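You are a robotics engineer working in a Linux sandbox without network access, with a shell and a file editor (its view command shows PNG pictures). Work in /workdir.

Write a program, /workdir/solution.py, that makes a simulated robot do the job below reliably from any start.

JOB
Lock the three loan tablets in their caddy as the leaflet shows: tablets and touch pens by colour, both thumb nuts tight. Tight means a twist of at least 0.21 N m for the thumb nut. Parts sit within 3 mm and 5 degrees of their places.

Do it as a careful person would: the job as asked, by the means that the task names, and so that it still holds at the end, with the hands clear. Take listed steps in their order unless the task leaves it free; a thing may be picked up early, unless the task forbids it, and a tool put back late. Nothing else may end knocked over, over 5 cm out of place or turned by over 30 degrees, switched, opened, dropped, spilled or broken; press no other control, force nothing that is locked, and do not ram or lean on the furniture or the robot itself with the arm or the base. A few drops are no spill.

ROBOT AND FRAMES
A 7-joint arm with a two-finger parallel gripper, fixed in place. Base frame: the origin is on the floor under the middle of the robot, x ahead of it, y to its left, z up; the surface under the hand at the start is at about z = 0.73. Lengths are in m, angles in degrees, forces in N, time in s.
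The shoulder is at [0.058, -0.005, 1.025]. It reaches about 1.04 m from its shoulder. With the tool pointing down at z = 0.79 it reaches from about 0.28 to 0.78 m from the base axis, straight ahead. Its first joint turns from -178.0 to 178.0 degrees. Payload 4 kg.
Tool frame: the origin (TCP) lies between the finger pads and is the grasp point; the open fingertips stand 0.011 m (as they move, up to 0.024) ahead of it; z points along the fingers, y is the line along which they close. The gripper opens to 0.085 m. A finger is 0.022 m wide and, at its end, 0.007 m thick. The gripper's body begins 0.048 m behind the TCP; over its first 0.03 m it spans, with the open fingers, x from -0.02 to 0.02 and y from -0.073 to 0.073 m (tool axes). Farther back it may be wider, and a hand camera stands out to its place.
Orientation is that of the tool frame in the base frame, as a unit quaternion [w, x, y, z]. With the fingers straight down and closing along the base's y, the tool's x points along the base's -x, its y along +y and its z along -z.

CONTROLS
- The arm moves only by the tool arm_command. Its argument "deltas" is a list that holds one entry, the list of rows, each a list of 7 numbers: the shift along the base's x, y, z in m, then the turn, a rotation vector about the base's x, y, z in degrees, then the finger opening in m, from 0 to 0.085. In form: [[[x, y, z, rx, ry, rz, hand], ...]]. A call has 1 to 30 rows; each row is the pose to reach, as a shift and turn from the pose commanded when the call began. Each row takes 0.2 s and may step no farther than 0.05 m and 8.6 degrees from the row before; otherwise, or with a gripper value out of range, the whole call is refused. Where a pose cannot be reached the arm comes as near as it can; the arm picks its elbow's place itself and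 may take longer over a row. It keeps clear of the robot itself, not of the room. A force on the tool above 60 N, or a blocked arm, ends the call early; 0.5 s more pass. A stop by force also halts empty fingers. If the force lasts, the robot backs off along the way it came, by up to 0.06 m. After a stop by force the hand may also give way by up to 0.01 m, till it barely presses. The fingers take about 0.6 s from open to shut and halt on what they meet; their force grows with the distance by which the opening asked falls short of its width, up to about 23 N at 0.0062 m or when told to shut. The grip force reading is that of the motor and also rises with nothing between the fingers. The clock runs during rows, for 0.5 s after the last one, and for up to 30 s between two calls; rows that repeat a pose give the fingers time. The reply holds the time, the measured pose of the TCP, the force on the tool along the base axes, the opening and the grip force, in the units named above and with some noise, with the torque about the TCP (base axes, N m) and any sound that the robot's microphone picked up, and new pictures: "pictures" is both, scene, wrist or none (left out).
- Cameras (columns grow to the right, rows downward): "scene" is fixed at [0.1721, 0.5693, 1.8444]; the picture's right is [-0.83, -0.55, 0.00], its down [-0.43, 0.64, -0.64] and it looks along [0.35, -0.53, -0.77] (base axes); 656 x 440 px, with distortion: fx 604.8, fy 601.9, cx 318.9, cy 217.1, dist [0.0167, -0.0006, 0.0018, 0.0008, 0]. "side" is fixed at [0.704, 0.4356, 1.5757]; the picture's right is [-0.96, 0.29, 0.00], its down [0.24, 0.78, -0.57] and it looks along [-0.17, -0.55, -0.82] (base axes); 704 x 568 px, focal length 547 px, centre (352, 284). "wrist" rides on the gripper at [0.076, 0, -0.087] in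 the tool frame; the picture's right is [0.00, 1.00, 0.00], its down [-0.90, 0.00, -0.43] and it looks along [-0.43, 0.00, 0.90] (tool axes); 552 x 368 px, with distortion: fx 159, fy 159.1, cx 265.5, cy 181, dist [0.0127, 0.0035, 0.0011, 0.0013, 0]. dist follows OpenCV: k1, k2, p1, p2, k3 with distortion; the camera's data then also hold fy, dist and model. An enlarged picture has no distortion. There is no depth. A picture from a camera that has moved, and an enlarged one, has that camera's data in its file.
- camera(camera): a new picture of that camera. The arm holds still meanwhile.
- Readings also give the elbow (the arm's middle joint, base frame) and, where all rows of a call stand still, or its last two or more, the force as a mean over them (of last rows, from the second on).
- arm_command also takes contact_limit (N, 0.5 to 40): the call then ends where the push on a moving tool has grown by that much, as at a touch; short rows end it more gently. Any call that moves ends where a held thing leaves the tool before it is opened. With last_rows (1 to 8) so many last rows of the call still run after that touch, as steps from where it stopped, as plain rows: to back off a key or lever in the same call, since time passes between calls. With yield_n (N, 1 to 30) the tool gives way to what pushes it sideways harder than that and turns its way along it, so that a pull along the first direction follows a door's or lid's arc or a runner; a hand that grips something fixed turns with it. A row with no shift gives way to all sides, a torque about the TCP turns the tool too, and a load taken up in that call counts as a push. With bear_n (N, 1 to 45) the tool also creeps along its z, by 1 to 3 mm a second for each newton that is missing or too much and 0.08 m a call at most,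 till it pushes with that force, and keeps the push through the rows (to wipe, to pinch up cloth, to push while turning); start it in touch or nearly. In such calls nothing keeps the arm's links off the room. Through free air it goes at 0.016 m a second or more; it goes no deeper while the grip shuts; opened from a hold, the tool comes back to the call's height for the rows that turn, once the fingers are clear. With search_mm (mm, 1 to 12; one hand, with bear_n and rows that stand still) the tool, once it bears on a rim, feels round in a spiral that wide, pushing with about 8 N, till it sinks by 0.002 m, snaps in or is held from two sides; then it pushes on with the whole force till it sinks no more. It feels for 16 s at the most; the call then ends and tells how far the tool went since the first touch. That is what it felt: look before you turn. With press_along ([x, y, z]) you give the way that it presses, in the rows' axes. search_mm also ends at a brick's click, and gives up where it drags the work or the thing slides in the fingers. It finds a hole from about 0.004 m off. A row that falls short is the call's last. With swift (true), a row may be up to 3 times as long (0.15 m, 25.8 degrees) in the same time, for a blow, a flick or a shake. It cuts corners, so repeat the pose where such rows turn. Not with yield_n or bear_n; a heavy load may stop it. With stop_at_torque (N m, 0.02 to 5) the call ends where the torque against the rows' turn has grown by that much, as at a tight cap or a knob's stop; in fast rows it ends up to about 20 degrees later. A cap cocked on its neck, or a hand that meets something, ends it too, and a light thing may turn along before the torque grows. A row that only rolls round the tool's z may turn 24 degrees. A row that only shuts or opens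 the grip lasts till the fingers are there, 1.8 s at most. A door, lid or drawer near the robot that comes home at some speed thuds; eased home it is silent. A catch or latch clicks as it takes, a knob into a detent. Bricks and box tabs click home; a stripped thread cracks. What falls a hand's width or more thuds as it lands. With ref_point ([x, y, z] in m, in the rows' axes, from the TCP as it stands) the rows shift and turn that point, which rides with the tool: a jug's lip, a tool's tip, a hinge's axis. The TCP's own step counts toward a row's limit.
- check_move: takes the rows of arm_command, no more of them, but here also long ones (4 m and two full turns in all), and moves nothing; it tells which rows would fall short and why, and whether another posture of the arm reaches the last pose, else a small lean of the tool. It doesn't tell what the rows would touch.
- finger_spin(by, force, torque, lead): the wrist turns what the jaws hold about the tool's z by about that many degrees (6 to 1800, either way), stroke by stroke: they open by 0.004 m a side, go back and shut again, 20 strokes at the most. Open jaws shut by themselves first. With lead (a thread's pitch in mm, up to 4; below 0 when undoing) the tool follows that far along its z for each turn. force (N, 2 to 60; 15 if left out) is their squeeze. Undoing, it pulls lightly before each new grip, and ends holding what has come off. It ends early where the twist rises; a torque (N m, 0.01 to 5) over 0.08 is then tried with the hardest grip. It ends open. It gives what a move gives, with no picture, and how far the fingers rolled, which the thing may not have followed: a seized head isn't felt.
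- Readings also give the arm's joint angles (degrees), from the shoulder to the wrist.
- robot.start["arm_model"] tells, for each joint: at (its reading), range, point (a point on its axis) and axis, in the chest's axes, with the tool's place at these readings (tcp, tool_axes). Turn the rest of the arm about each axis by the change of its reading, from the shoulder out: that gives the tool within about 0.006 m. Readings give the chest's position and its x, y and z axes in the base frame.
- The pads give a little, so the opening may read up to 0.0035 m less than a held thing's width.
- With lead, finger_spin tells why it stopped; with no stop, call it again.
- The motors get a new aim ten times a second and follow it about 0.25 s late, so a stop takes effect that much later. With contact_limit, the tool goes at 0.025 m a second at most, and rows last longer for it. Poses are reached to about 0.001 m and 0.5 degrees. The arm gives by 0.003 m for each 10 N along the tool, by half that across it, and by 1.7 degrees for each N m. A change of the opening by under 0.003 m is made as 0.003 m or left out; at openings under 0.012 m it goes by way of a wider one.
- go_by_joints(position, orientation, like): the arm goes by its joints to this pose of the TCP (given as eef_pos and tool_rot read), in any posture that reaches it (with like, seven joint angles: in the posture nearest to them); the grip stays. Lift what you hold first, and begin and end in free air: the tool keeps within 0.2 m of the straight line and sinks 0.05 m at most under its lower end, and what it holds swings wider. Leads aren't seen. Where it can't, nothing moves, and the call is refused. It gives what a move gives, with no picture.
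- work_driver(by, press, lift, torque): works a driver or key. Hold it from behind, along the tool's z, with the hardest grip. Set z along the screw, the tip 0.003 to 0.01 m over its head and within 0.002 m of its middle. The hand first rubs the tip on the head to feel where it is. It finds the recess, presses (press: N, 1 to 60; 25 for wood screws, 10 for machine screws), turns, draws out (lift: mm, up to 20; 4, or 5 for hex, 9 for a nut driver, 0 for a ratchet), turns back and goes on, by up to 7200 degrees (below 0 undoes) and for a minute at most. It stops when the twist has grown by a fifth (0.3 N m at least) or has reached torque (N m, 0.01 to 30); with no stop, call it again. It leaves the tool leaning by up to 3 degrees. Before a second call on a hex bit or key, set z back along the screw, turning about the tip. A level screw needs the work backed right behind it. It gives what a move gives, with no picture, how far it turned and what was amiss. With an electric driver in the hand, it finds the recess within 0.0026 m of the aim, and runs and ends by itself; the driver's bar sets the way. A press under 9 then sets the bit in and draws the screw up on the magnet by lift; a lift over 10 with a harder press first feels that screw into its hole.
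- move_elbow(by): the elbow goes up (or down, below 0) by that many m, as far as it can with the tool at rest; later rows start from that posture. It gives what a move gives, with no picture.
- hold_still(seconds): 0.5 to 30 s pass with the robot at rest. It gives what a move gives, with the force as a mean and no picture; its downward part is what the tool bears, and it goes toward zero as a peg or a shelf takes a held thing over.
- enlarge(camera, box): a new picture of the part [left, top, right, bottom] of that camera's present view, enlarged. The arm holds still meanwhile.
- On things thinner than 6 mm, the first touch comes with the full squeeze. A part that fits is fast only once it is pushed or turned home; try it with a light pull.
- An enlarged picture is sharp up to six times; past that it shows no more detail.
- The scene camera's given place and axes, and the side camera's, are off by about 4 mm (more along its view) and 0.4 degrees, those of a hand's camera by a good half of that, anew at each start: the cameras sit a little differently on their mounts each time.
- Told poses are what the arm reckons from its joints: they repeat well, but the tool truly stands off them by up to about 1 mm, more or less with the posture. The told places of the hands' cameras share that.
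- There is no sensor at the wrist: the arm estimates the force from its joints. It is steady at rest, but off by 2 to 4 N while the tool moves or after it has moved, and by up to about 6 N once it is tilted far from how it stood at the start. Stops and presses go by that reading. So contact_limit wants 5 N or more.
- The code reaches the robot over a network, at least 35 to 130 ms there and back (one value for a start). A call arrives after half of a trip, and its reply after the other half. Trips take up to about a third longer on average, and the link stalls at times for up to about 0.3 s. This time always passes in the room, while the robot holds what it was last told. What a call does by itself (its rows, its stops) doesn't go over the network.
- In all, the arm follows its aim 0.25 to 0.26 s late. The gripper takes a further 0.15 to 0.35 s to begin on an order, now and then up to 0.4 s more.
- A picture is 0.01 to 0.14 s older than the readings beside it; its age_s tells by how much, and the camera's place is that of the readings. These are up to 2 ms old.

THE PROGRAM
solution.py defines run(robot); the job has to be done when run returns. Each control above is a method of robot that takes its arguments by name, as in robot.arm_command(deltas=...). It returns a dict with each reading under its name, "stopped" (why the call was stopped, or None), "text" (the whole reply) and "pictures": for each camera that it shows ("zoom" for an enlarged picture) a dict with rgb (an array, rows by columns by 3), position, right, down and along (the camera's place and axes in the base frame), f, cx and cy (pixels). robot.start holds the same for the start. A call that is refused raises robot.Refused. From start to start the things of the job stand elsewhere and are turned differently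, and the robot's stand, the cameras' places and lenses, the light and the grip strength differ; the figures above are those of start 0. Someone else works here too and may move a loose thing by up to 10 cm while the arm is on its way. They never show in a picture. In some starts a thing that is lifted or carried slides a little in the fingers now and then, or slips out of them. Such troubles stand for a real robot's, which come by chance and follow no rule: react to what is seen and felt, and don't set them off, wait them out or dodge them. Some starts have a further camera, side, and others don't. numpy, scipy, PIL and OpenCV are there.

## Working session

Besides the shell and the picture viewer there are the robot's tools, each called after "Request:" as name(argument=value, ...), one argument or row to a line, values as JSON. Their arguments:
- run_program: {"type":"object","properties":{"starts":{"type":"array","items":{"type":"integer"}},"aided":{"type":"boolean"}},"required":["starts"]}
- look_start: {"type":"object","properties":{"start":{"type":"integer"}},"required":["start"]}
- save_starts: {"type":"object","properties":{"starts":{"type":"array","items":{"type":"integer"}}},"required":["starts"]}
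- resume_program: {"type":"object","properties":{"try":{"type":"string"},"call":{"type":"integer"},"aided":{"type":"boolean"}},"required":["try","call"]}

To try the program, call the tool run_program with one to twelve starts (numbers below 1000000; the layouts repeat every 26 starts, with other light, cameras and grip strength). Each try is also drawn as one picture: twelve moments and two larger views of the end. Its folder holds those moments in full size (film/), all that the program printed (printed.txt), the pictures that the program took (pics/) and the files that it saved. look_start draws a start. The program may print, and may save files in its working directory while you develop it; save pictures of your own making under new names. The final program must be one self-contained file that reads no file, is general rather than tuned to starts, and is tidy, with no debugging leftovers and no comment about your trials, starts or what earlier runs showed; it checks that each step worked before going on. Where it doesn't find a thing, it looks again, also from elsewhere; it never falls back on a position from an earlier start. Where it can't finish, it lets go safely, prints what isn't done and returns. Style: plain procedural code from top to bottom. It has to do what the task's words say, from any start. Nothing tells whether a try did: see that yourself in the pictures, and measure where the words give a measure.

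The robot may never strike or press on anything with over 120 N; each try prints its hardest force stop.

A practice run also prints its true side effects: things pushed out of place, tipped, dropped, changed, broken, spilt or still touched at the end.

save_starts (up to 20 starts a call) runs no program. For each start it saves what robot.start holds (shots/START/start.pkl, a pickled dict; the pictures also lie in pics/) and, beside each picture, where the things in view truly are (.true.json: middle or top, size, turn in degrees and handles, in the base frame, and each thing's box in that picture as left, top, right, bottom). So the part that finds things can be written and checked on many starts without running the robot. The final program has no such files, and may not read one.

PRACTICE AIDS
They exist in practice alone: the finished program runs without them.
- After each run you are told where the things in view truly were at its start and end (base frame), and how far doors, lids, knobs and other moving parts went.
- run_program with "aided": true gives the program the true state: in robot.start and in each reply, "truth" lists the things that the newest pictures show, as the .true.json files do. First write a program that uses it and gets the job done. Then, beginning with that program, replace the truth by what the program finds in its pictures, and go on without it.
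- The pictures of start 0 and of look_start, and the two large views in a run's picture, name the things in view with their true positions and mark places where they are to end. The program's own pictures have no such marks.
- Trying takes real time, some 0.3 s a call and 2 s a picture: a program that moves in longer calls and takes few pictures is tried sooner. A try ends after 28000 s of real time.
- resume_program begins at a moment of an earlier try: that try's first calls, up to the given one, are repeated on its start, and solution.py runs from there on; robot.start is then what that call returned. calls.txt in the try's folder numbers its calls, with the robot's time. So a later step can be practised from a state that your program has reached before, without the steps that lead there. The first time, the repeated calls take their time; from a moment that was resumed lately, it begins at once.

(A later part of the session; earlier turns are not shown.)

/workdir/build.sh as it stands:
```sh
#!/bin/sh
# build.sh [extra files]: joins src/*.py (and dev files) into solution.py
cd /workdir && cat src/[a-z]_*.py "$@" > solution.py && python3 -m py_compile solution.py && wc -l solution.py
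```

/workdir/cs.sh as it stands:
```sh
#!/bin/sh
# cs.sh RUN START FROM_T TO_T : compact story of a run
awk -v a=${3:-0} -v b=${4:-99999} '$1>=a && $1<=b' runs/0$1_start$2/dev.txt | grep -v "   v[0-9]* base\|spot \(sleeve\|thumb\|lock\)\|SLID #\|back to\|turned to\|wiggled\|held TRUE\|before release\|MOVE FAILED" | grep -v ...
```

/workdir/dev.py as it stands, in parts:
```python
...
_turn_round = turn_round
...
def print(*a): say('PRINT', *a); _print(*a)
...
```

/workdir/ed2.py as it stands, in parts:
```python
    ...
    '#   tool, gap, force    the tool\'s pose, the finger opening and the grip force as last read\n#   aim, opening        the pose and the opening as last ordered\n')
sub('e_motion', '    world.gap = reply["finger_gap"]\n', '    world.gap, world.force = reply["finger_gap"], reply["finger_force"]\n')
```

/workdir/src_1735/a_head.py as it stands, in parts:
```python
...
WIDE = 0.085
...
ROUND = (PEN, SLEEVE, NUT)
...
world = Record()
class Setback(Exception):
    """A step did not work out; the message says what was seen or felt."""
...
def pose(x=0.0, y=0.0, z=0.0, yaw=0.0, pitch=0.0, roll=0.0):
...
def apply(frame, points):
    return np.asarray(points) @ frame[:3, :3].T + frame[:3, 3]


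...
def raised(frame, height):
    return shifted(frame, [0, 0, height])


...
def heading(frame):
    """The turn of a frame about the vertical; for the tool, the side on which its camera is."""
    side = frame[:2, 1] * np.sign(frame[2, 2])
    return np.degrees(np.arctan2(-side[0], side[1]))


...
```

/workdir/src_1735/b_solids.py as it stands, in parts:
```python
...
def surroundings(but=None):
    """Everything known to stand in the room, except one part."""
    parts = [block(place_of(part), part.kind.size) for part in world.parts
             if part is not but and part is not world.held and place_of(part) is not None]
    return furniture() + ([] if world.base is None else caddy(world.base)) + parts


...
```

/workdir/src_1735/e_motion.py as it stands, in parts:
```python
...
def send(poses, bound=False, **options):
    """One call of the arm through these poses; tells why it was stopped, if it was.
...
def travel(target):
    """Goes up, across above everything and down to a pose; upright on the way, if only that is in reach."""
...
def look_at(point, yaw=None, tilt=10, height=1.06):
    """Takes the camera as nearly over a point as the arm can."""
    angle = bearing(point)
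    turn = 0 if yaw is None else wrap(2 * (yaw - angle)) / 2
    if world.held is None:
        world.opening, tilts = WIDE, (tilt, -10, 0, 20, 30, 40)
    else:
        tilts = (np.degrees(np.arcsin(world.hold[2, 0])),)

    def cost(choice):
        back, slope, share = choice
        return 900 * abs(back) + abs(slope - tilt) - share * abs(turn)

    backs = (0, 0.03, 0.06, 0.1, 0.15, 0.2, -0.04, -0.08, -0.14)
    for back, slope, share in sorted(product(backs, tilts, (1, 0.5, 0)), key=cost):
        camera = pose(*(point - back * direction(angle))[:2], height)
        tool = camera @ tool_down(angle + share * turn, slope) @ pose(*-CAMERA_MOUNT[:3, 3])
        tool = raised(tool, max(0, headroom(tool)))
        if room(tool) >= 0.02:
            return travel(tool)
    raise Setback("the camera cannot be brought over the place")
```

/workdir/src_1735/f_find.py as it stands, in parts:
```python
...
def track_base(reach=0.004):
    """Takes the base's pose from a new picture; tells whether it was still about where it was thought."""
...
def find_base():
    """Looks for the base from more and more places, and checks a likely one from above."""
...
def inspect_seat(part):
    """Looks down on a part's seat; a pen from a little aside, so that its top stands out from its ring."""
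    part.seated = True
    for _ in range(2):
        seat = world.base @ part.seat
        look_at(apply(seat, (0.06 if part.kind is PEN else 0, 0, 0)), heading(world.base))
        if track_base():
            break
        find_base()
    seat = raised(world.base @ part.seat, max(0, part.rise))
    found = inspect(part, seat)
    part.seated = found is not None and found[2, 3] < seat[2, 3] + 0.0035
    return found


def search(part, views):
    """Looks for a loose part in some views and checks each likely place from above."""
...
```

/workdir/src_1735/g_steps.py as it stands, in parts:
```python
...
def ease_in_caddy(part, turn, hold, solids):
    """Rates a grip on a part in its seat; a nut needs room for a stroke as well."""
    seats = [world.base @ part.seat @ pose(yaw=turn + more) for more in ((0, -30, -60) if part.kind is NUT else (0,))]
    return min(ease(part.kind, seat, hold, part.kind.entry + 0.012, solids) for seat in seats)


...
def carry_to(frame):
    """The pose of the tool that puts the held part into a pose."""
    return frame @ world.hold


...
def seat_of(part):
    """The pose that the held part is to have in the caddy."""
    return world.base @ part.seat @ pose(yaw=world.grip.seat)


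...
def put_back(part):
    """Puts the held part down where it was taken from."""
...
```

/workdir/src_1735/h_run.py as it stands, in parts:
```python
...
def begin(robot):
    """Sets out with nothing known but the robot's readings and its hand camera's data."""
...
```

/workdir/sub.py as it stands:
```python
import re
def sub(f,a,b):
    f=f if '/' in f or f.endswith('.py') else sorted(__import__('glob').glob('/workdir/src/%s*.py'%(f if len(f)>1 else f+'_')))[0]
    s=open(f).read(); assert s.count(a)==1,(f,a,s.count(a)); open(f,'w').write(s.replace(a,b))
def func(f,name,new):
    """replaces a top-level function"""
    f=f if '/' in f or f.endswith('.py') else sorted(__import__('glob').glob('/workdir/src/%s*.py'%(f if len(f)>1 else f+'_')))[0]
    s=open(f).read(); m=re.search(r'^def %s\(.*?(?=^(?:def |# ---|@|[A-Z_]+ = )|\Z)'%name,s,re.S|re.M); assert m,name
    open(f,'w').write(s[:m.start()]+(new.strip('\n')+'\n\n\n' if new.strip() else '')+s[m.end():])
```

View /workdir/pics/tp.png

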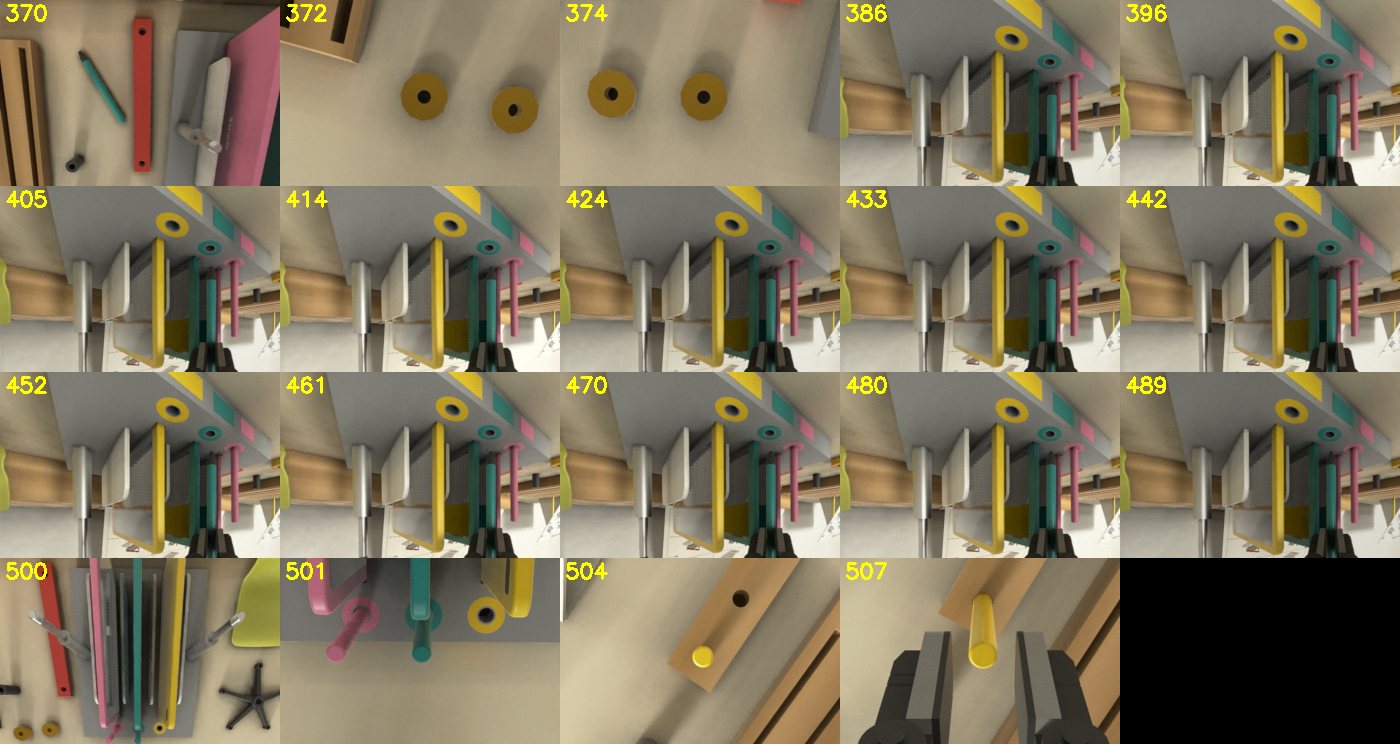

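```bash
cd /workdir && python3 - <<'EOF'
from sub import *
sub('e_motion', """    if world.held is None:
        world.opening, tilts = WIDE, (tilt, -10, 0, 20, 30, 40)
    else:
        tilts = (np.degrees(np.arcsin(world.hold[2, 0])),)
""", """    tilts = (tilt, -10, 0, 20, 30, 40)
    if world.held is None:
        world.opening = WIDE
    elif world.held.kind not in ROUND:      # a plate or the bar is kept level
        tilts = (np.degrees(np.arcsin(world.hold[2, 0])),)
""")
sub('g_steps', """    for _ in range(2):
        travel(carry_to(raised(seat_of(part), part.kind.entry + 0.018)))
        if track_base(0.0015):
            break
        find_base()
        if ease_in_caddy(part, world.grip.seat, world.hold, surroundings(part)) < 0.1:
            put_back(part)
            raise Setback("the base has been moved to where this grip does not do")
""", """    for last_look in (False, True):
        travel(carry_to(raised(seat_of(part), part.kind.entry + 0.018)))
        if track_base(0.0015) or last_look:
            break
        find_base()
        if ease_in_caddy(part, world.grip.seat, world.hold, surroundings(part)) < 0.1:
            put_back(part)
            raise Setback("the base has been moved to where this grip does not do")
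""")
EOF
ls runs/089_start326; sed -n 530,600p runs/089_start326/calls.txt | awk '{printf "%s:%s:%s ", $1,$2,$4}'; cat x_check2.py; sed -n 80,140p dev.py; sh cs.sh 91 326 0 100000 | cut -c1-200 | tail -30
```

```text
calls.txt
film
film.png
pics
printed.txt
solution.py
530:1403.8:arm_command 531:1408.4:arm_command 532:1410.5:arm_command 533:1415.1:arm_command 534:1419.8:arm_command 535:1421.4:arm_command 536:1426.1:arm_command 537:1430.7:arm_command 538:1432.8:arm_command 539:1437.4:arm_command 540:1442.1:arm_command 541:1443.7:arm_command 542:1448.3:arm_command 543:1453.0:arm_command 544:1455.1:arm_command 545:1459.8:arm_command 546:1464.5:arm_command 547:1466.1:arm_command 548:1470.8:arm_command 549:1475.4:arm_command 550:1477.3:arm_command 551:1481.9:arm_command 552:1486.6:arm_command 553:1488.2:arm_command 554:1489.5:arm_command 555:1490.7:arm_command 556:1492.0:arm_command 557:1493.2:arm_command 558:1494.5:arm_command 559:1496.5:arm_command 560:1498.5:arm_command 561:1499.8:arm_command 562:1501.0:arm_command 563:1502.2:arm_command 564:1503.5:arm_command 565:1508.8:arm_command 566:1510.1:arm_command 567:1512.7:arm_command 568:1515.4:arm_command 569:1516.6:arm_command 570:1517.8:arm_command 571:1519.1:arm_command 572:1520.3:arm_command 573:1522.2:arm_command 574:1525.3:go_by_joints 575:1529.5:arm_command 576:1529.7:enlarge 577:1532.4:arm_command 578:1532.6:enlarge 579:1535.8:arm_command 580:1536.0:enlarge 581:1538.1:arm_command 582:1538.3:enlarge 583:1538.5:enlarge 584:1541.0:arm_command 585:1541.2:enlarge 586:1543.7:arm_command 587:1543.8:enlarge 588:1547.5:arm_command 589:1547.7:enlarge 590:1550.8:arm_command 591:1550.9:enlarge 592:1554.5:arm_command 593:1555.7:arm_command 594:1555.9:enlarge 595:1557.6:arm_command 596:1560.0:arm_command 597:1561.7:arm_command 598:1566.4:arm_command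 599:1568.0:arm_command 600:1572.7:arm_command 
def _run(robot):
    begin(robot)
    for part in world.parts:
        part.seated, part.rise = True, 0
    straighten_arm(); find_base(); calibrate()
    for part in parts_of(NUT):
        part.pose = world.base @ part.seat; part.pose = inspect_seat(part)
        grasp(part, plan_grip(part))
        seat = world.base @ part.seat
        def yaw():
            n = [t for t in robot.camera(camera='wrist')['truth'] if t['name'] == 'thumb nut' and norm(t['centre'] - seat[:3, 3]) < 0.03]
            return n[0]['yaw'] if n else np.nan
        y0 = yaw()
        print('grip', world.grip.choice, world.force)
        if abs(world.grip.choice[0]) < 1:
            for by, torque in ((60, 0.21), (60, 0.25), (-60, 0.21)):
                r = note(robot.finger_spin(by=by, force=60, torque=torque, lead=1.25 * np.sign(by))); world.aim = world.tool
                print(' by', by, 'torque', torque, 'true turn %.1f' % wrap(yaw() - y0), [l for l in r['text'].split('\n') if 'stop' in l or 'roll' in l or 'heard' in l])
        let_go()
spy('grasp', before=lambda part, g: say('  grip', g.choice, g.start, g.seat, 'ease %.1f' % g.ease))
def _press(r, part, slide, solids):
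    world.pressed = (None if r is None else ((inv(world.rack) @ r)[:3, 3] * 1000, round(heading(r) - heading(world.rack)), np.round(57.3 * r[2, 0])), 'to', apply(inv(world.rack) @ slide(1), middle_of(part.kind, part.pose)) * 1000, round(heading(slide(1))))
spy('choose_press', _press)
spy('make_room', lambda r, part: say('  PRESS', *world.pressed, 'SLID TO', apply(inv(world.rack), middle_of(part.kind, part.pose)) * 1000, 'cpu %.1f' % world.took))
spy('fit_stray', lambda r, part, views, frame, *a: say('   v%d stray' % views[0].n, part.kind.name, apply(inv(world.rack), middle_of(part.kind, r.pose)) * 1000, 'axis', (inv(world.rack) @ r.pose)[:3, 2] * 57.3, '%.2f %.2f' % (r.share, r.support), true_off(part.kind, r.pose)) if a else None)
spy('spot_stray', lambda r, part, views: say('   v%d spot stray' % views[0].n, [((apply(inv(world.rack), middle_of(part.kind, f.pose)) * 1000).astype(int).tolist(), round(float(f.support), 2)) for f in r[:3]], 'cpu %.1f' % world.took))
spy('install', before=lambda part: say('INSTALL', part.kind.name, part.colour, part.seat[:2, 3] * 1000, 'call', world.robot.n))
spy('grasp', lambda r, part, g: say('  taken gap', world.gap, 'hold', (world.hold - world.grip.hold)[:3, 3] * 1000, 'F', world.reply['finger_force'], 'call', world.robot.n))
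spy('lower', lambda r, frame, step: say('   lowered, left %.1f' % (1000 * r), (inv(frame) @ world.tool @ inv(world.hold))[:2, 3] * 1000, 'F', world.reply['ft_force'], 'call', world.robot.n))
def _base(r, *a):
    if world.held is not None: say('   held', true_off(world.held.kind, world.tool @ inv(world.hold)), 'q', world.joints)
spy('track_base', _base)
spy('slot_in', lambda r, kind, seat: say('  slot_in', r, 'left %.1f' % (1000 * height_over(seat))))
spy('wiggle_down', lambda r, start, depth, *a: say('   wiggled, left %.1f' % (1000 * (world.tool[2, 3] - carry_to(start)[2, 3] + depth)), r, world.reply['ft_force']))
spy('square_up', lambda r, part, stand: say('  SQUARED', (world.hold - world.grip.hold)[:3, 3] * 1000, true_off(part.kind, world.tool @ inv(world.hold))))
spy('pads_slip', lambda r, seat, *a: say('  SLIP', r))
def nut_truth(seat):
    T = world.reply.get('truth')
    if not T: return ''
    n = [t for t in T if t['name'] == 'thumb nut' and norm(t['centre'] - seat[:3, 3]) < 0.03]; b = [t for t in T if t['name'] == 'caddy base']
    return 'nut %s base %s' % ([(t['yaw'], t['centre'][2]) for t in n], [(t['centre'][:2], t['yaw']) for t in b])
spy('stroke_of', lambda r, part: say('  stroke', r))
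_turn_round = turn_round
def turn_round(seat, *a, **k):
    try: return _turn_round(seat, *a, **k)
    except Setback:
        say('   TURN FAILED', (inv(seat) @ world.tool @ inv(world.hold))[:3, 3] * 1000, world.reply['ft_force'], world.reply['ft_torque'], world.gap, world.joints, world.reply['text'][-200:].replace('\\n', ' ')); raise
spy('turn_round', lambda r, seat, angle, height, **k: say('   turned to %.0f h %.1f' % (angle_round(seat, angle), 1000 * height), 'FIRED' if r else '-', round(float(k.get('stop_at_torque', 0)), 2), world.reply['ft_force'], world.gap, nut_truth(seat), 'q', np.round(world.joints).astype(int).tolist()) if world.opening == 0 else say('   back to %.0f' % angle_round(seat, angle), (inv(seat) @ world.tool @ inv(world.hold))[:3, 3] * 1000, world.reply['ft_force'], nut_truth(seat), 'q', np.round(world.joints).astype(int).tolist(), world.reply['elbow']))
def stroke_end(): return getattr(world, 'ends', (0, 999))[1]
spy('stroke_of', lambda r, part: setattr(world, 'ends', r))
_move = move
def move(target, *a, **k):
    try: return _move(target, *a, **k)
    except Setback as e:
        say('   MOVE FAILED', e, 'off', (world.tool - target)[:3, 3] * 1000, turn_between(target, world.tool), 'q', world.joints, 'wanted', posture(target), 'F', world.reply['ft_force'], 'at', target[:3, 3] * 1000); raise
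def _letgo():
    world.last = world.held
    world.truth = world.reply.get('truth')
    if world.held.seated: say('   before release', true_off(world.held.kind, world.base @ world.held.seat))
def _letgone(r):
    world.truth = world.reply.get('truth')
    if world.last.seated: say('   after release', true_off(world.last.kind, world.base @ world.last.seat))
spy('let_go', _letgone, _letgo)
spy('put_back', before=lambda part: say('  PUT BACK'))
_print = print
def print(*a): say('PRINT', *a); _print(*a)
_run = run
def run(robot):
    world.truth = robot.start.get('truth')
    try: _run(Spy(robot))
    except Exception: print(traceback.format_exc()[-900:])
    say('END'); pickle.dump(LOG, open('log.pkl', 'wb'))
 0.0 INSTALL sleeve None [ 0. 88.] call 1
1439.3 v18 spot stray [([-317, 427, -1], 0.43), ([-319, 385, 13], 0.42), ([-318, 428, 12], 0.4)] cpu 32.7
1482.1 v22 stray sleeve [-318.6 429.1 19.3] axis [-2.1 -2. 57.2] 0.33 0.33 TRUE [ 474.7 -334.1 -16.9] tilt 90
1495.2 v26 stray sleeve [-318.5 384.3 20.1] axis [-2.3 -1.7 57.2] 0.35 0.35 TRUE [ 474.5 -289.1 -22.6] tilt 90
1516.7 v30 spot stray [([155, 96, 8], 0.71), ([155, 96, 8], 0.71), ([155, 96, 8], 0.7)] cpu 22.9
1552.8 v34 stray sleeve [155.9 96.1 8.1] axis [ 5. -57.1 -1. ] 0.82 0.82 TRUE [-0. 0.3 1.1] tilt 90
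1552.8 grip (0, 0.02, 0, 0) 0 None ease 3.7
1569.1 taken gap 0.0172 hold [0.1 0. 0.5] F 23.8 call 95
1576.2 PUT BACK
1592.2 #101 arm_command ["stopped in row 8: the force on the tool changed by as much as was asked; 
1592.2 lowered, left 20.3 [-20.3 -0.5] F [0.0, -0.6, 0.2] call 101
1610.5 v38 stray sleeve [-210.3 200.5 29.8] axis [-42.1 -38.9 -0.1] 0.61 0.61 TRUE [ 0.7 0.5 -0.6] tilt 90
1610.5 grip ((-65.0), 0.03, (0.0009450675378615624), 0) 240 105 ease 3.7
1625.4 PRINT sleeve: the fingers shut on nothing
1658.9 v42 stray sleeve [-205.9 201.7 20.7] axis [-51.3 -24.8 5.9] 0.09 0.09 TRUE [ 9.9 67.7 -33.1] tilt 90
1832.4 v63 spot stray [([-148, 156, 8], 0.75), ([-148, 156, 8], 0.75), ([-148, 156, 8], 0.73)] cpu 20.2
1865.9 v67 stray sleeve [-148.7 155.1 8.6] axis [-39.4 -41.6 -0.2] 0.94 0.94 TRUE [ 0.5 1.2 -0.3] tilt 90
1865.9 grip ((-65.0), 0.03, (0.0009450675378615624), 0) 180 105 ease 3.3
1880.4 taken gap 0.0168 hold [ 0.4 0. -0.5] F 23.7 call 199
1900.6 lowered, left -0.3 [-0.1 0.3] F [2.3, 1.2, -1.7] call 206
1909.5 #208 arm_command ["stopped in row 8: the force on the tool changed by as much as was asked; 
1909.5 lowered, left 48.4 [-0.6 -0.8] F [2.3, 2.0, -1.3] call 208
1921.7 #210 arm_command ["stopped in row 25: the force on the tool changed by as much as was asked; 
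1921.7 lowered, left 0.3 [-0.7 -0.3] F [3.9, 1.1, -0.7] call 210
1927.7 after release TRUE [ 0.7 -1.8 0.1] tilt 180
1934.4 v73 sleeve [-0.1 -0.2 0. -0. ] 1.00 TRUE [-0.1 -1.3 0.1] tilt 180
1934.4 PRINT installed 216
1934.4 END
```

```bash
cd /workdir && python3 lv.py 91:326/38,39,42,63 2 420
```

```text
(no output)
```

View /workdir/pics/t.png

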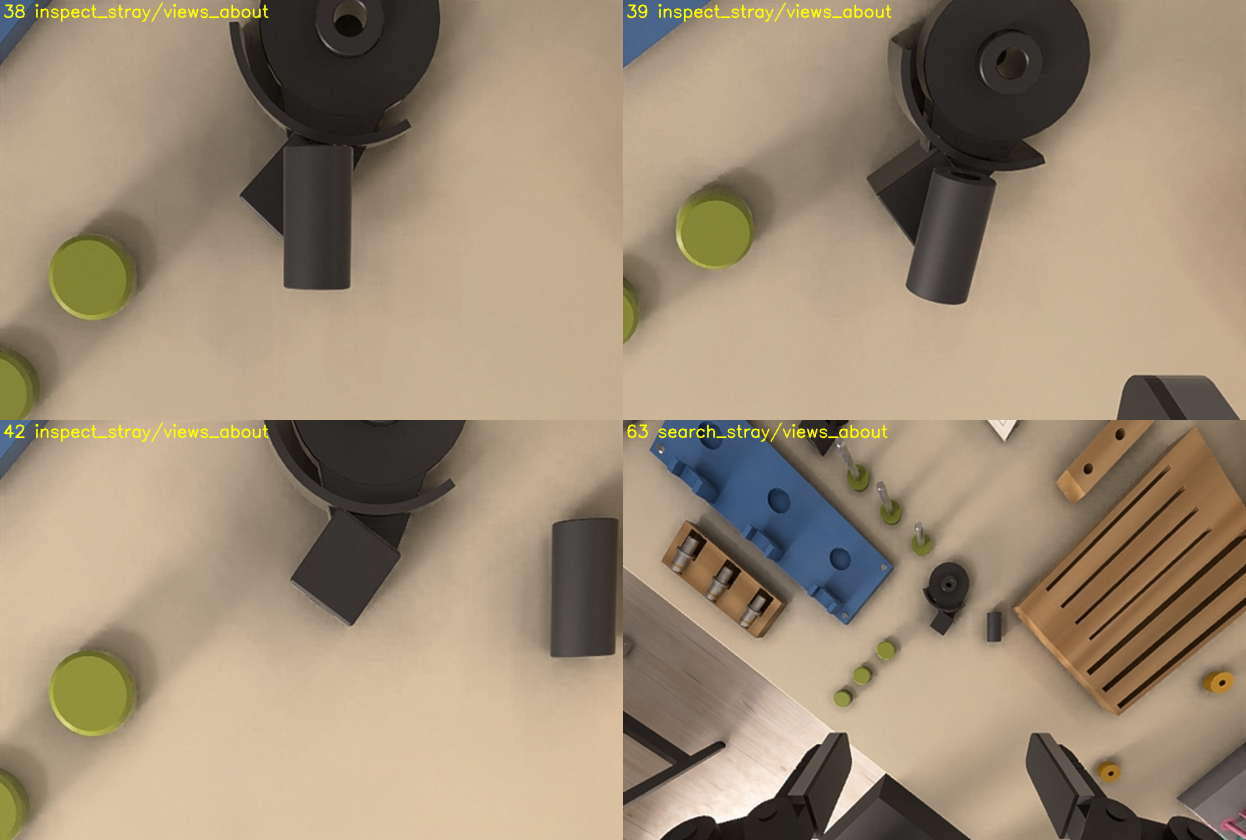

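```bash
cd /workdir && sed -n 1,110p src/c_vision.py
```

```text
# ---------------------------------------------------------------------------------------- pictures

# Where the hand camera sits on the tool by design; its axes are right, down and along.
CAMERA_MOUNT = pose(0.0757, 0, -0.0871, pitch=-25.47) @ pose(yaw=90)


def told_camera(picture):
    """The camera's pose as the robot tells it."""
    frame = np.eye(4)
    axes = np.array([picture["right"], picture["down"], picture["along"]]).T
    frame[:3, :3] = Rotation.from_matrix(axes).as_matrix()
    frame[:3, 3] = picture["position"]
    return frame


def lens_of(picture):
    return np.array([[picture["f"], 0, picture["cx"]], [0, picture.get("fy", picture["f"]), picture["cy"]], [0, 0, 1]])


def as_view(picture):
    """A picture in linear light, with its lens and the pose of the tool that took it."""
    tool = shifted(told_camera(picture) @ inv(CAMERA_MOUNT), -world.camera_bias)
    light = (np.asarray(picture["rgb"], np.float32) / 255) ** 2.2
    return Record(light=cv2.GaussianBlur(light, (0, 0), 0.8), lens=lens_of(picture), tool=tool)


def seen_from(view, frame):
    """The place of a view's camera in a frame."""
    return (inv(frame) @ view.tool @ world.eye)[:3, 3]


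def project(view, points, eye=None):
    """The pixels at which points show in a view."""
    local = apply(inv(view.tool @ (world.eye if eye is None else eye)), points) @ view.lens.T
    return local[:, :2] / np.maximum(local[:, 2:], 1e-3)


def enlarged_view(box):
    return as_view(world.robot.enlarge(camera="wrist", box=[int(value) for value in box])["pictures"]["zoom"])


def take_view(points, margin=0.012):
    """An enlarged picture of the hand camera that shows these points and a margin around them."""
    size = np.array(world.picture_size)
    around = np.vstack([np.atleast_2d(points) + margin * direction(angle) for angle in (0, 90, 180, 270)])
    pixels = np.clip(project(Record(tool=world.tool, lens=world.lens), around), 0, size)
    low, high = pixels.min(0), pixels.max(0)
    half = size / 2 * np.clip(((high - low) / size).max(), 1 / 6, 0.9)
    middle = np.clip((low + high) / 2, half + 1, size - half - 1)
    return enlarged_view((*(middle - half), *(middle + half)))


def colour_maps(view):
    """For each colour of the job, how much each pixel looks like it; "dark" is a log brightness."""
    red, green, blue = np.log(view.light + 0.002).transpose(2, 0, 1)
    warm, cool = red - green, blue - green
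    maps = {"pink": np.minimum(np.minimum(warm - 0.55, 1.7 - warm), cool + 0.02), "teal": -0.5 - warm,
            "yellow": np.minimum(-1.3 - cool, warm - 0.12), "red": np.minimum(warm - 1.4, 0.2 - cool)}
    maps = {name: np.clip(0.5 + value / 0.2, 0, 1) for name, value in maps.items()}
    maps["dark"] = -np.maximum(np.maximum(red, green), blue) / 1.5
    return maps


def sample(view, image, points):
    """The values of an image at the pixels of some points."""
    columns, rows = project(view, points).astype(np.float32).T[:, None]
    return cv2.remap(image, columns, rows, cv2.INTER_LINEAR)[0]


def patch_score(maps, colours, plane, count, step, length, breadth):
    """For each cell of a square grid, by how much a patch there stands out in the best of some colours.

    The plane is the mapping from the grid's cells to the pixels of the colour maps."""
    boxes = [tuple(2 * int((side + more) / step / 2) + 1 for side in (length, breadth))
             for more in (-0.002, 0.002, 0.012)]
    areas = np.prod(boxes, axis=1)
    best = -np.inf
    for colour in colours:
        top = cv2.warpPerspective(maps[colour], plane, (count, count), borderMode=cv2.BORDER_REPLICATE,
                                  flags=cv2.INTER_LINEAR | cv2.WARP_INVERSE_MAP)
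        core, inner, outer = (cv2.boxFilter(top, -1, box, normalize=False) for box in boxes)
        best = np.maximum(best, core / areas[0] - (outer - inner) / (areas[2] - areas[1]))
    return best


def spot(view, patches, yaws, least):
    """Rough poses on the table, best first, of a thing made of patches that stand out in colour.

    A patch is (its possible colours, its middle on the thing, its length, its width)."""
    step, maps = 0.002, colour_maps(view)
    camera = view.tool @ world.eye
    height, width = view.light.shape[:2]
    rays = np.array(list(product((0, width), (0, height), (1,)))) @ (camera[:3, :3] @ inv(view.lens)).T
    field = camera[:3, 3] + rays * ((TABLE - camera[2, 3]) / np.minimum(rays[:, 2], -0.3))[:, None]
    middle = field.mean(0)
    half = int(min(norm(field - middle, axis=1).max(), 0.5) / step)
    found = []
    for yaw in yaws:
        grid = pose(*middle[:2], world.table, yaw) @ pose(-half * step, -half * step)
        score = np.inf
        for colours, place, *size in patches:
            plane = view.lens @ ((inv(camera) @ grid @ pose(*place))[:3, [0, 1, 3]] * [step, step, 1])
            score = np.minimum(score, patch_score(maps, colours, plane, 2 * half, step, *size)).astype(np.float32)
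        peaks = (score > least) & (score == cv2.dilate(score, np.ones((11, 11))))
        found += [(score[row, column], grid @ pose(column * step, row * step)) for row, column in np.argwhere(peaks)]
    poses = []
    for _, frame in sorted(found, key=lambda item: -item[0]):
        if all(norm((frame - other)[:3, 3]) > 0.02 or abs(wrap(heading(frame) - heading(other))) > 30
               for other in poses):
            poses.append(frame)
```

```bash
cd /workdir && cat > x_b.py <<'EOF'
def _run(robot):
    r = robot.start
    print(r['clock'], r['eef_pos'], r['tool_rot'], r['ft_force'], r['ft_torque'], r['finger_gap'], r['finger_force'], r['joint angles'])
    print(r['text'][:600])
    r = robot.camera(camera='wrist')
    for t in r['truth']:
        if t['name'] in ('caddy base', 'thumb nut', 'lock bar'): print(t['name'], np.round(t['centre'], 4).tolist(), t['yaw'], t['tilt'])
EOF
sh build.sh dev.py x_b.py
```

```text
2257 solution.py
```

Request:
resume_program(
  try="089_start326",
  call=565,
  aided=true,
)

```text
start 326: the program ran to its end; ended at 1509 s after 1 calls; force stops 0; side effects: caddy nut1 is still touched; picture: runs/092_start326/film.png
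truly, at the start (base frame, m): caddy base middle [0.619, -0.227, 0.815], turned -85.0 degrees; loan tablet middle [0.605, 0.083, 0.803], turned -90.0 degrees; loan tablet middle [0.605, 0.115, 0.803], turned -90.0 degrees; loan tablet middle [0.605, 0.148, 0.803], turned -90.0 degrees; divider middle [0.605, 0.18, 0.776], turned -90.0 degrees; divider middle [0.605, 0.207, 0.776], turned -90.0 degrees; divider middle [0.605, 0.234, 0.776], turned -90.0 degrees; divider middle [0.605, 0.261, 0.776], turned -90.0 degrees; touch pen middle [0.63, 0.32, 0.789], turned -90.0 degrees; touch pen middle [0.67, 0.32, 0.789], turned -90.0 degrees; touch pen middle [0.71, 0.32, 0.789], turned -90.0 degrees; lock bar middle [0.347, -0.109, 0.736], turned -105.0 degrees; spacer sleeve middle [0.46, 0.092, 0.748], turned 105.0 degrees; spacer sleeve middle [0.76, 0.302, 0.748], turned -162.0 degrees; thumb nut middle [0.431, -0.007, 0.737], turned 101.0 degrees; thumb nut middle [0.615, -0.001, 0.737], turned 102.0 degrees
truly, at the end (base frame, m): caddy base middle [0.612, -0.205, 0.815], turned -88.0 degrees; loan tablet middle [0.626, -0.204, 0.805], turned -88.0 degrees; loan tablet middle [0.627, -0.24, 0.805], turned -88.0 degrees; loan tablet middle [0.625, -0.164, 0.805], turned -88.0 degrees; divider middle [0.627, -0.224, 0.778], turned -88.0 degrees; divider middle [0.625, -0.144, 0.778], turned -88.0 degrees; divider middle [0.628, -0.264, 0.778], turned -88.0 degrees; touch pen middle [0.5, -0.248, 0.791], turned -119.0 degrees; touch pen middle [0.497, -0.167, 0.791], turned -134.0 degrees; touch pen middle [0.498, -0.208, 0.791], turned -119.0 degrees; lock bar middle [0.626, -0.204, 0.882], turned -89.0 degrees; spacer sleeve middle [0.629, -0.292, 0.858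], turned 9.0 degrees; spacer sleeve middle [0.624, -0.116, 0.858], turned 15.0 degrees; thumb nut middle [0.431, -0.007, 0.737], turned 101.0 degrees; thumb nut middle [0.629, -0.292, 0.895], turned 82.0 degrees; model seat middle [0.699, -0.42, 0.779], turned -90.0 degrees
1508.8 [0.644, -0.3124, 0.9244] [-0.002, 0.835, -0.55, 0.009] [0.3, -1.3, 0.5] [0.27, -0.32, -0.04] 0.0 19.2 [-24.3, 54.9, 12.6, 41.5, -10.5, 83.4, -34.1]
clock: 1508.8
eef_pos: [0.644, -0.3124, 0.9244]
tool_rot: [-0.002, 0.835, -0.55, 0.009]
ft_force: [0.3, -1.3, 0.5]
ft_torque: [0.27, -0.32, -0.04]
finger_gap: 0.0
finger_force: 19.2
joint angles: [-24.3, 54.9, 12.6, 41.5, -10.5, 83.4, -34.1]
elbow: [0.372, -0.147, 1.266]
joints allow a turn about the tool's z of: [150.0, -220.0]
chest position: [-0.0, -0.0001, 1.025]
chest axes: [[1.0, 0.0, 0.0], [0.0, 1.0, 0.0], [0.0, 0.0, 1.0]]
stopped in row 22: the held thing left the tool; the commanded pose is now the measured one
caddy base [0.612, -0.205, 0.815] -88.0 0
lock bar [0.626, -0.204, 0.882] -89.0 0
thumb nut [0.431, -0.007, 0.737] 101.0 0
thumb nut [0.629, -0.292, 0.895] 82.0 0
```

```bash
cd /workdir && cat > x_b.py <<'EOF'
def _run(robot):
    begin(robot)
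    world.opening = 0.0
    part = world.parts[13]; part.seated = True; world.held = part
    seat = pose(*world.tool[:2, 3], 0.888, heading(world.tool)); world.hold = inv(seat) @ world.tool
    def show(tag):
        r = world.reply
        T = r['truth']
        n = [t for t in T if t['name'] == 'thumb nut' and norm(t['centre'] - seat[:3, 3]) < 0.05]; b = [t for t in T if t['name'] == 'caddy base']
        print(tag, r['clock'], 'tool', np.round(world.tool[:3, 3] * 1000, 1).tolist(), 'nut in tool', np.round(apply(inv(world.tool), n[0]['centre']) * 1000, 1).tolist(), n[0]['yaw'], 'base', b[0]['centre'][:2], b[0]['yaw'], 'gap', r['finger_gap'], r['ft_force'], r['ft_torque'], np.round(r['joint angles']).astype(int).tolist())
    send([world.aim]); show('start')
    for step in range(4, 45, 4):
        _turn_round(seat, -step, 0); show(-step)
    for a in (-100, -160):
        try: _turn_round(seat, a, 0)
        except Setback as e: print(e)
        show(a)
EOF
sh build.sh dev.py x_b.py
```

```text
2267 solution.py
```

Request:
resume_program(
  try="089_start326",
  call=553,
  aided=true,
)

```text
start 326: the program ran to its end; ended at 1510 s after 15 calls; force stops 0; side effects: caddy nut1 is still touched; picture: runs/093_start326/film.png
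truly, at the start (base frame, m): caddy base middle [0.619, -0.227, 0.815], turned -85.0 degrees; loan tablet middle [0.605, 0.083, 0.803], turned -90.0 degrees; loan tablet middle [0.605, 0.115, 0.803], turned -90.0 degrees; loan tablet middle [0.605, 0.148, 0.803], turned -90.0 degrees; divider middle [0.605, 0.18, 0.776], turned -90.0 degrees; divider middle [0.605, 0.207, 0.776], turned -90.0 degrees; divider middle [0.605, 0.234, 0.776], turned -90.0 degrees; divider middle [0.605, 0.261, 0.776], turned -90.0 degrees; touch pen middle [0.63, 0.32, 0.789], turned -90.0 degrees; touch pen middle [0.67, 0.32, 0.789], turned -90.0 degrees; touch pen middle [0.71, 0.32, 0.789], turned -90.0 degrees; lock bar middle [0.347, -0.109, 0.736], turned -105.0 degrees; spacer sleeve middle [0.46, 0.092, 0.748], turned 105.0 degrees; spacer sleeve middle [0.76, 0.302, 0.748], turned -162.0 degrees; thumb nut middle [0.431, -0.007, 0.737], turned 101.0 degrees; thumb nut middle [0.615, -0.001, 0.737], turned 102.0 degrees
truly, at the end (base frame, m): caddy base middle [0.607, -0.214, 0.815], turned -91.0 degrees; loan tablet middle [0.622, -0.213, 0.805], turned -91.0 degrees; loan tablet middle [0.621, -0.254, 0.805], turned -91.0 degrees; loan tablet middle [0.622, -0.173, 0.805], turned -91.0 degrees; divider middle [0.621, -0.234, 0.778], turned -91.0 degrees; divider middle [0.622, -0.154, 0.778], turned -91.0 degrees; divider middle [0.621, -0.274, 0.778], turned -91.0 degrees; touch pen middle [0.491, -0.252, 0.791], turned -121.0 degrees; touch pen middle [0.495, -0.176, 0.791], turned -136.0 degrees; touch pen middle [0.495, -0.216, 0.791], turned -122.0 degrees; lock bar middle [0.622, -0.213, 0.882], turned -91.0 degrees; spacer sleeve middle [0.62, -0.301, 0.858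], turned 6.0 degrees; spacer sleeve middle [0.622, -0.125, 0.858], turned 12.0 degrees; thumb nut middle [0.431, -0.007, 0.737], turned 101.0 degrees; thumb nut middle [0.62, -0.302, 0.895], turned 81.0 degrees; model seat middle [0.699, -0.42, 0.779], turned -90.0 degrees
2] [-33, 57, -15, 41, 13, 84, 108]
-4 1490.5 tool [640.0, -309.9, 912.9] nut in tool [-3.1, 0.6, 17.9] 108.0 base [0.619, -0.227] -85.0 gap 0.03 [-2.1, 0.0, -1.8] [0.17, 0.05, 0.28] [-33, 57, -14, 41, 12, 84, 104]
-8 1491.7 tool [640.3, -309.9, 912.8] nut in tool [-3.1, 0.5, 17.8] 104.0 base [0.619, -0.227] -85.0 gap 0.03 [-1.8, 0.3, -1.1] [-0.01, 0.1, 0.19] [-32, 57, -14, 41, 12, 84, 101]
-12 1493.0 tool [640.4, -309.9, 912.7] nut in tool [-3.1, 0.6, 17.7] 100.0 base [0.619, -0.227] -85.0 gap 0.03 [-3.1, 0.4, -0.3] [0.14, -0.05, 0.25] [-32, 56, -13, 41, 11, 83, 97]
-16 1494.2 tool [640.5, -309.9, 912.4] nut in tool [-3.1, 0.7, 17.4] 96.0 base [0.619, -0.227] -85.0 gap 0.03 [-2.7, -1.6, -1.2] [0.06, -0.16, 0.27] [-32, 56, -12, 41, 10, 84, 93]
-20 1495.5 tool [640.7, -309.7, 912.1] nut in tool [-3.3, 0.8, 17.1] 95.0 base [0.619, -0.227] -85.0 gap 0.03 [-3.1, -2.2, -0.9] [0.28, -0.39, 0.15] [-32, 56, -12, 41, 10, 83, 89]
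-24 1497.5 tool [641.1, -309.5, 912.0] nut in tool [-3.6, 0.8, 17.0] 95.0 base [0.619, -0.227] -85.0 gap 0.0296 [-0.6, -0.6, -2.2] [-0.04, -0.35, 0.19] [-32, 56, -11, 41, 9, 83, 86]
-28 1498.7 tool [641.2, -309.9, 912.0] nut in tool [-3.3, 0.8, 17.0] 95.0 base [0.619, -0.227] -85.0 gap 0.0296 [-0.9, 0.0, -2.8] [0.03, -0.04, 0.15] [-31, 56, -10, 41, 8, 83, 82]
-32 1500.0 tool [641.4, -309.8, 912.0] nut in tool [-3.4, 0.8, 17.0] 95.0 base [0.619, -0.227] -85.0 gap 0.0292 [-1.5, -1.3, -2.4] [0.31, -0.22, 0.2] [-31, 56, -10, 42, 8, 83, 78]
-36 1502.0 tool [641.5, -310.0, 912.1] nut in tool [-3.3, 0.9, 17.1] 94.0 base [0.619, -0.227] -85.0 gap 0.0288 [0.7, -0.7, -5.3] [0.04, -0.15, 0.35] [-31, 56, -9, 41, 7, 83, 74]
-40 1503.2 tool [641.8, -310.1, 912.1] nut in tool [-3.4, 0.8, 17.1] 91.0 base [0.619, -0.227] -85.0 gap 0.0288 [-0.4, -0.3, -5.0] [0.01, -0.23, 0.44] [-31, 56, -8, 41, 7, 83, 71]
-44 1504.5 tool [642.0, -310.2, 912.2] nut in tool [-3.4, 0.8, 17.2] 89.0 base [0.619, -0.227] -85.0 gap 0.0292 [1.2, -2.0, -5.2] [-0.06, 0.02, 0.38] [-31, 56, -8, 41, 6, 83, 68]
-100 1508.0 tool [640.8, -312.1, 912.2] nut in tool [-12.1, 0.9, 17.1] 83.0 base [0.612, -0.222] -88.0 gap 0.0288 [2.5, -3.9, -5.1] [-0.08, -0.01, 0.22] [-28, 55, 3, 43, -2, 82, 15]
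the hand was stopped as it turned (stopped in row 7: the held thing left the tool; the commanded pose is now the measured one)
-160 1510.2 tool [644.1, -312.3, 921.4] nut in tool [-25.8, 7.1, 25.9] 81.0 base [0.607, -0.214] -91.0 gap 0.0 [0.1, -1.0, -0.4] [0.15, -0.3, -0.04] [-26, 55, 8, 42, -6, 82, -8]
```

```bash
cd /workdir && head -3 runs/093_start326/printed.txt; ls -d runs/0[6-9]*/dev.txt | wc -l; python3 - <<'EOF'
import glob, re, numpy as np
rows = []
for f in sorted(glob.glob('runs/0[6-9]*/dev.txt')):
    cur = []
    for l in list(open(f)) + ['INSTALL']:
        m = re.search(r'back to \S+ \[([^\]]*)\]', l)
        if m: cur.append([float(x) for x in m.group(1).split()])
        if 'INSTALL' in l and cur:
            c = np.array(cur); rows.append((f[5:-8], len(c), c[:, :2].mean(0), c[:, :2].std(0))); cur = []
d = np.array([np.hypot(*r[2]) for r in rows]); print(len(rows), np.percentile(d, [10, 50, 75, 90, 95, 100]).round(2))
for r in sorted(rows, key=lambda r: -np.hypot(*r[2]))[:14]: print(r[0], r[1], r[2].round(1), r[3].round(1))
EOF
```

```text
start 1489.2 tool [639.9, -309.9, 912.9] nut in tool [-3.2, 0.5, 17.9] 111.0 base [0.619, -0.227] -85.0 gap 0.03 [-2.9, -0.9, -1.6] [0.38, -0.24, 0.2] [-33, 57, -15, 41, 13, 84, 108]
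-4 1490.5 tool [640.0, -309.9, 912.9] nut in tool [-3.1, 0.6, 17.9] 108.0 base [0.619, -0.227] -85.0 gap 0.03 [-2.1, 0.0, -1.8] [0.17, 0.05, 0.28] [-33, 57, -14, 41, 12, 84, 104]
-8 1491.7 tool [640.3, -309.9, 912.8] nut in tool [-3.1, 0.5, 17.8] 104.0 base [0.619, -0.227] -85.0 gap 0.03 [-1.8, 0.3, -1.1] [-0.01, 0.1, 0.19] [-32, 57, -14, 41, 12, 84, 101]
96
122 [0.11 0.33 0.64 0.89 1.29 2.31]
075_start302 15 [-0.   2.3] [0.3 0.7]
090_start329 15 [1.7 1. ] [0.3 0.3]
090_start331 19 [0.9 1.3] [0.2 0.3]
060_start105 22 [1.4 0.6] [0.6 0.3]
060_start122 15 [1. 1.] [0.3 0.2]
060_start122 24 [-1.1  0.7] [0.3 0.3]
074_start293 15 [ 1.2 -0.5] [0.3 0.3]
090_start331 19 [1.2 0. ] [0.3 0.2]
060_start116 15 [0.4 1.1] [0.3 0.3]
074_start287 28 [-1.1  0.1] [0.3 0.3]
060_start115 14 [0.2 1. ] [0.2 0.3]
074_start290 15 [0.6 0.8] [0.2 0.2]
067_start279 15 [ 0.9 -0.1] [0.4 0.2]
090_start325 17 [0.6 0.6] [0.3 0.3]
```

```bash
cd /workdir && grep -l "SLIP" runs/08[0-9]*/dev.txt runs/09*/dev.txt | tr '\n' ' '; sh cs.sh 90 329 0 100000 | grep -n "" | sed -n '/INSTALL thumb/,$p' | cut -c1-150 | head -70
```

```text
runs/085_start261/dev.txt runs/090_start325/dev.txt runs/090_start329/dev.txt runs/090_start331/dev.txt 150: 938.8 INSTALL thumb nut None [ 0. -88.] call 381
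151: 942.6 v92 thumb nut [-0.1 -0.1 0. 0. ] 1.00 TRUE [ 0.3 -0.6 -0.1] tilt 0
152: 942.6 grip (0, 0.0115, 0, 0) 315 15 ease 3.9
153: 949.8 PRINT thumb nut: it is no longer where it was
154: 983.2 v98 thumb nut [-0.5 -0.3 0. 0. ] 1.00 TRUE [-0.2 -0.3 -0.1] tilt 0
155: 983.2 grip (0, 0.0115, 0, 0) 0 15 ease 4.0
156: 989.0 v99 thumb nut [0.2 0.3 0. 0. ] 1.00 TRUE [-0.5 -0.6 -0.1] tilt 0
157: 994.7 taken gap 0.0293 hold [0.1 0. 0.4] F 35.4 call 409
158:1012.5 lowered, left 0.2 [-0.2 0.5] F [1.0, -0.3, 0.9] call 416
159:1020.2 lowered, left 0.5 [-1.7 -0.5] F [-5.2, -2.2, 3.7] call 418
160:1020.2 stroke [95, -65]
161:1336.3 SLIP True
162:1356.7 SLIP True
163:1362.0 after release TRUE [ 0.1 -2. -0.1] tilt 0
164:1365.4 v102 thumb nut [-0.5 -0.2 0. -0. ] 1.00 TRUE [-0.7 -1.2 -0.1] tilt 0
165:1365.4 INSTALL thumb nut None [ 0. 88.] call 532
166:1370.0 v103 thumb nut [ 0.3 -0.2 0. 0. ] 1.00 TRUE [-0.2 -0.7 -0.1] tilt 0
167:1370.0 grip (0, 0.0115, 0, 0) 45 30 ease 4.0
168:1376.7 v104 thumb nut [-0.4 0.1 0. 0. ] 1.00 TRUE [ 0.2 -0.8 -0.1] tilt 0
169:1382.6 taken gap 0.0296 hold [-0. 0. -0.1] F 36.4 call 540
170:1398.0 lowered, left -0.0 [-0.1 0.4] F [2.2, 0.3, 1.7] call 547
171:1405.8 lowered, left 0.5 [ 0.3 -0.7] F [3.3, -1.2, 1.9] call 549
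172:1405.8 stroke [110, -50]
173:1718.7 SLIP False
174:1751.5 SLIP True
175:1772.4 SLIP True
176:1778.1 after release TRUE [-0.1 -0.6 -0.1] tilt 0
177:1782.1 v107 thumb nut [-0.6 -0.3 0. 0. ] 0.97 TRUE [-0.6 -0.4 -0.1] tilt 0
178:1782.1 INSTALL touch pen pink [-128. 40.] call 679
179:1784.5 v109 touch pen [-0.5 0.2 0. 0. ] 1.00 TRUE [ 0.2 -0.8 -0.1] tilt 0
180:1784.5 INSTALL touch pen teal [-128. 0.] call 682
181:1786.4 v111 touch pen [0.2 0.2 0. 0. ] 1.00 TRUE [-0.8 -1. -0.1] tilt 0
182:1786.4 INSTALL touch pen yellow [-128. -40.] call 685
183:1788.3 v113 touch pen [ 0. 0.2 0. -0. ] 1.00 TRUE [-0.5 -0.9 -0.1] tilt 0
184:1788.3 PRINT Done: the tablets are locked in their caddy.
185:1788.3 END
```

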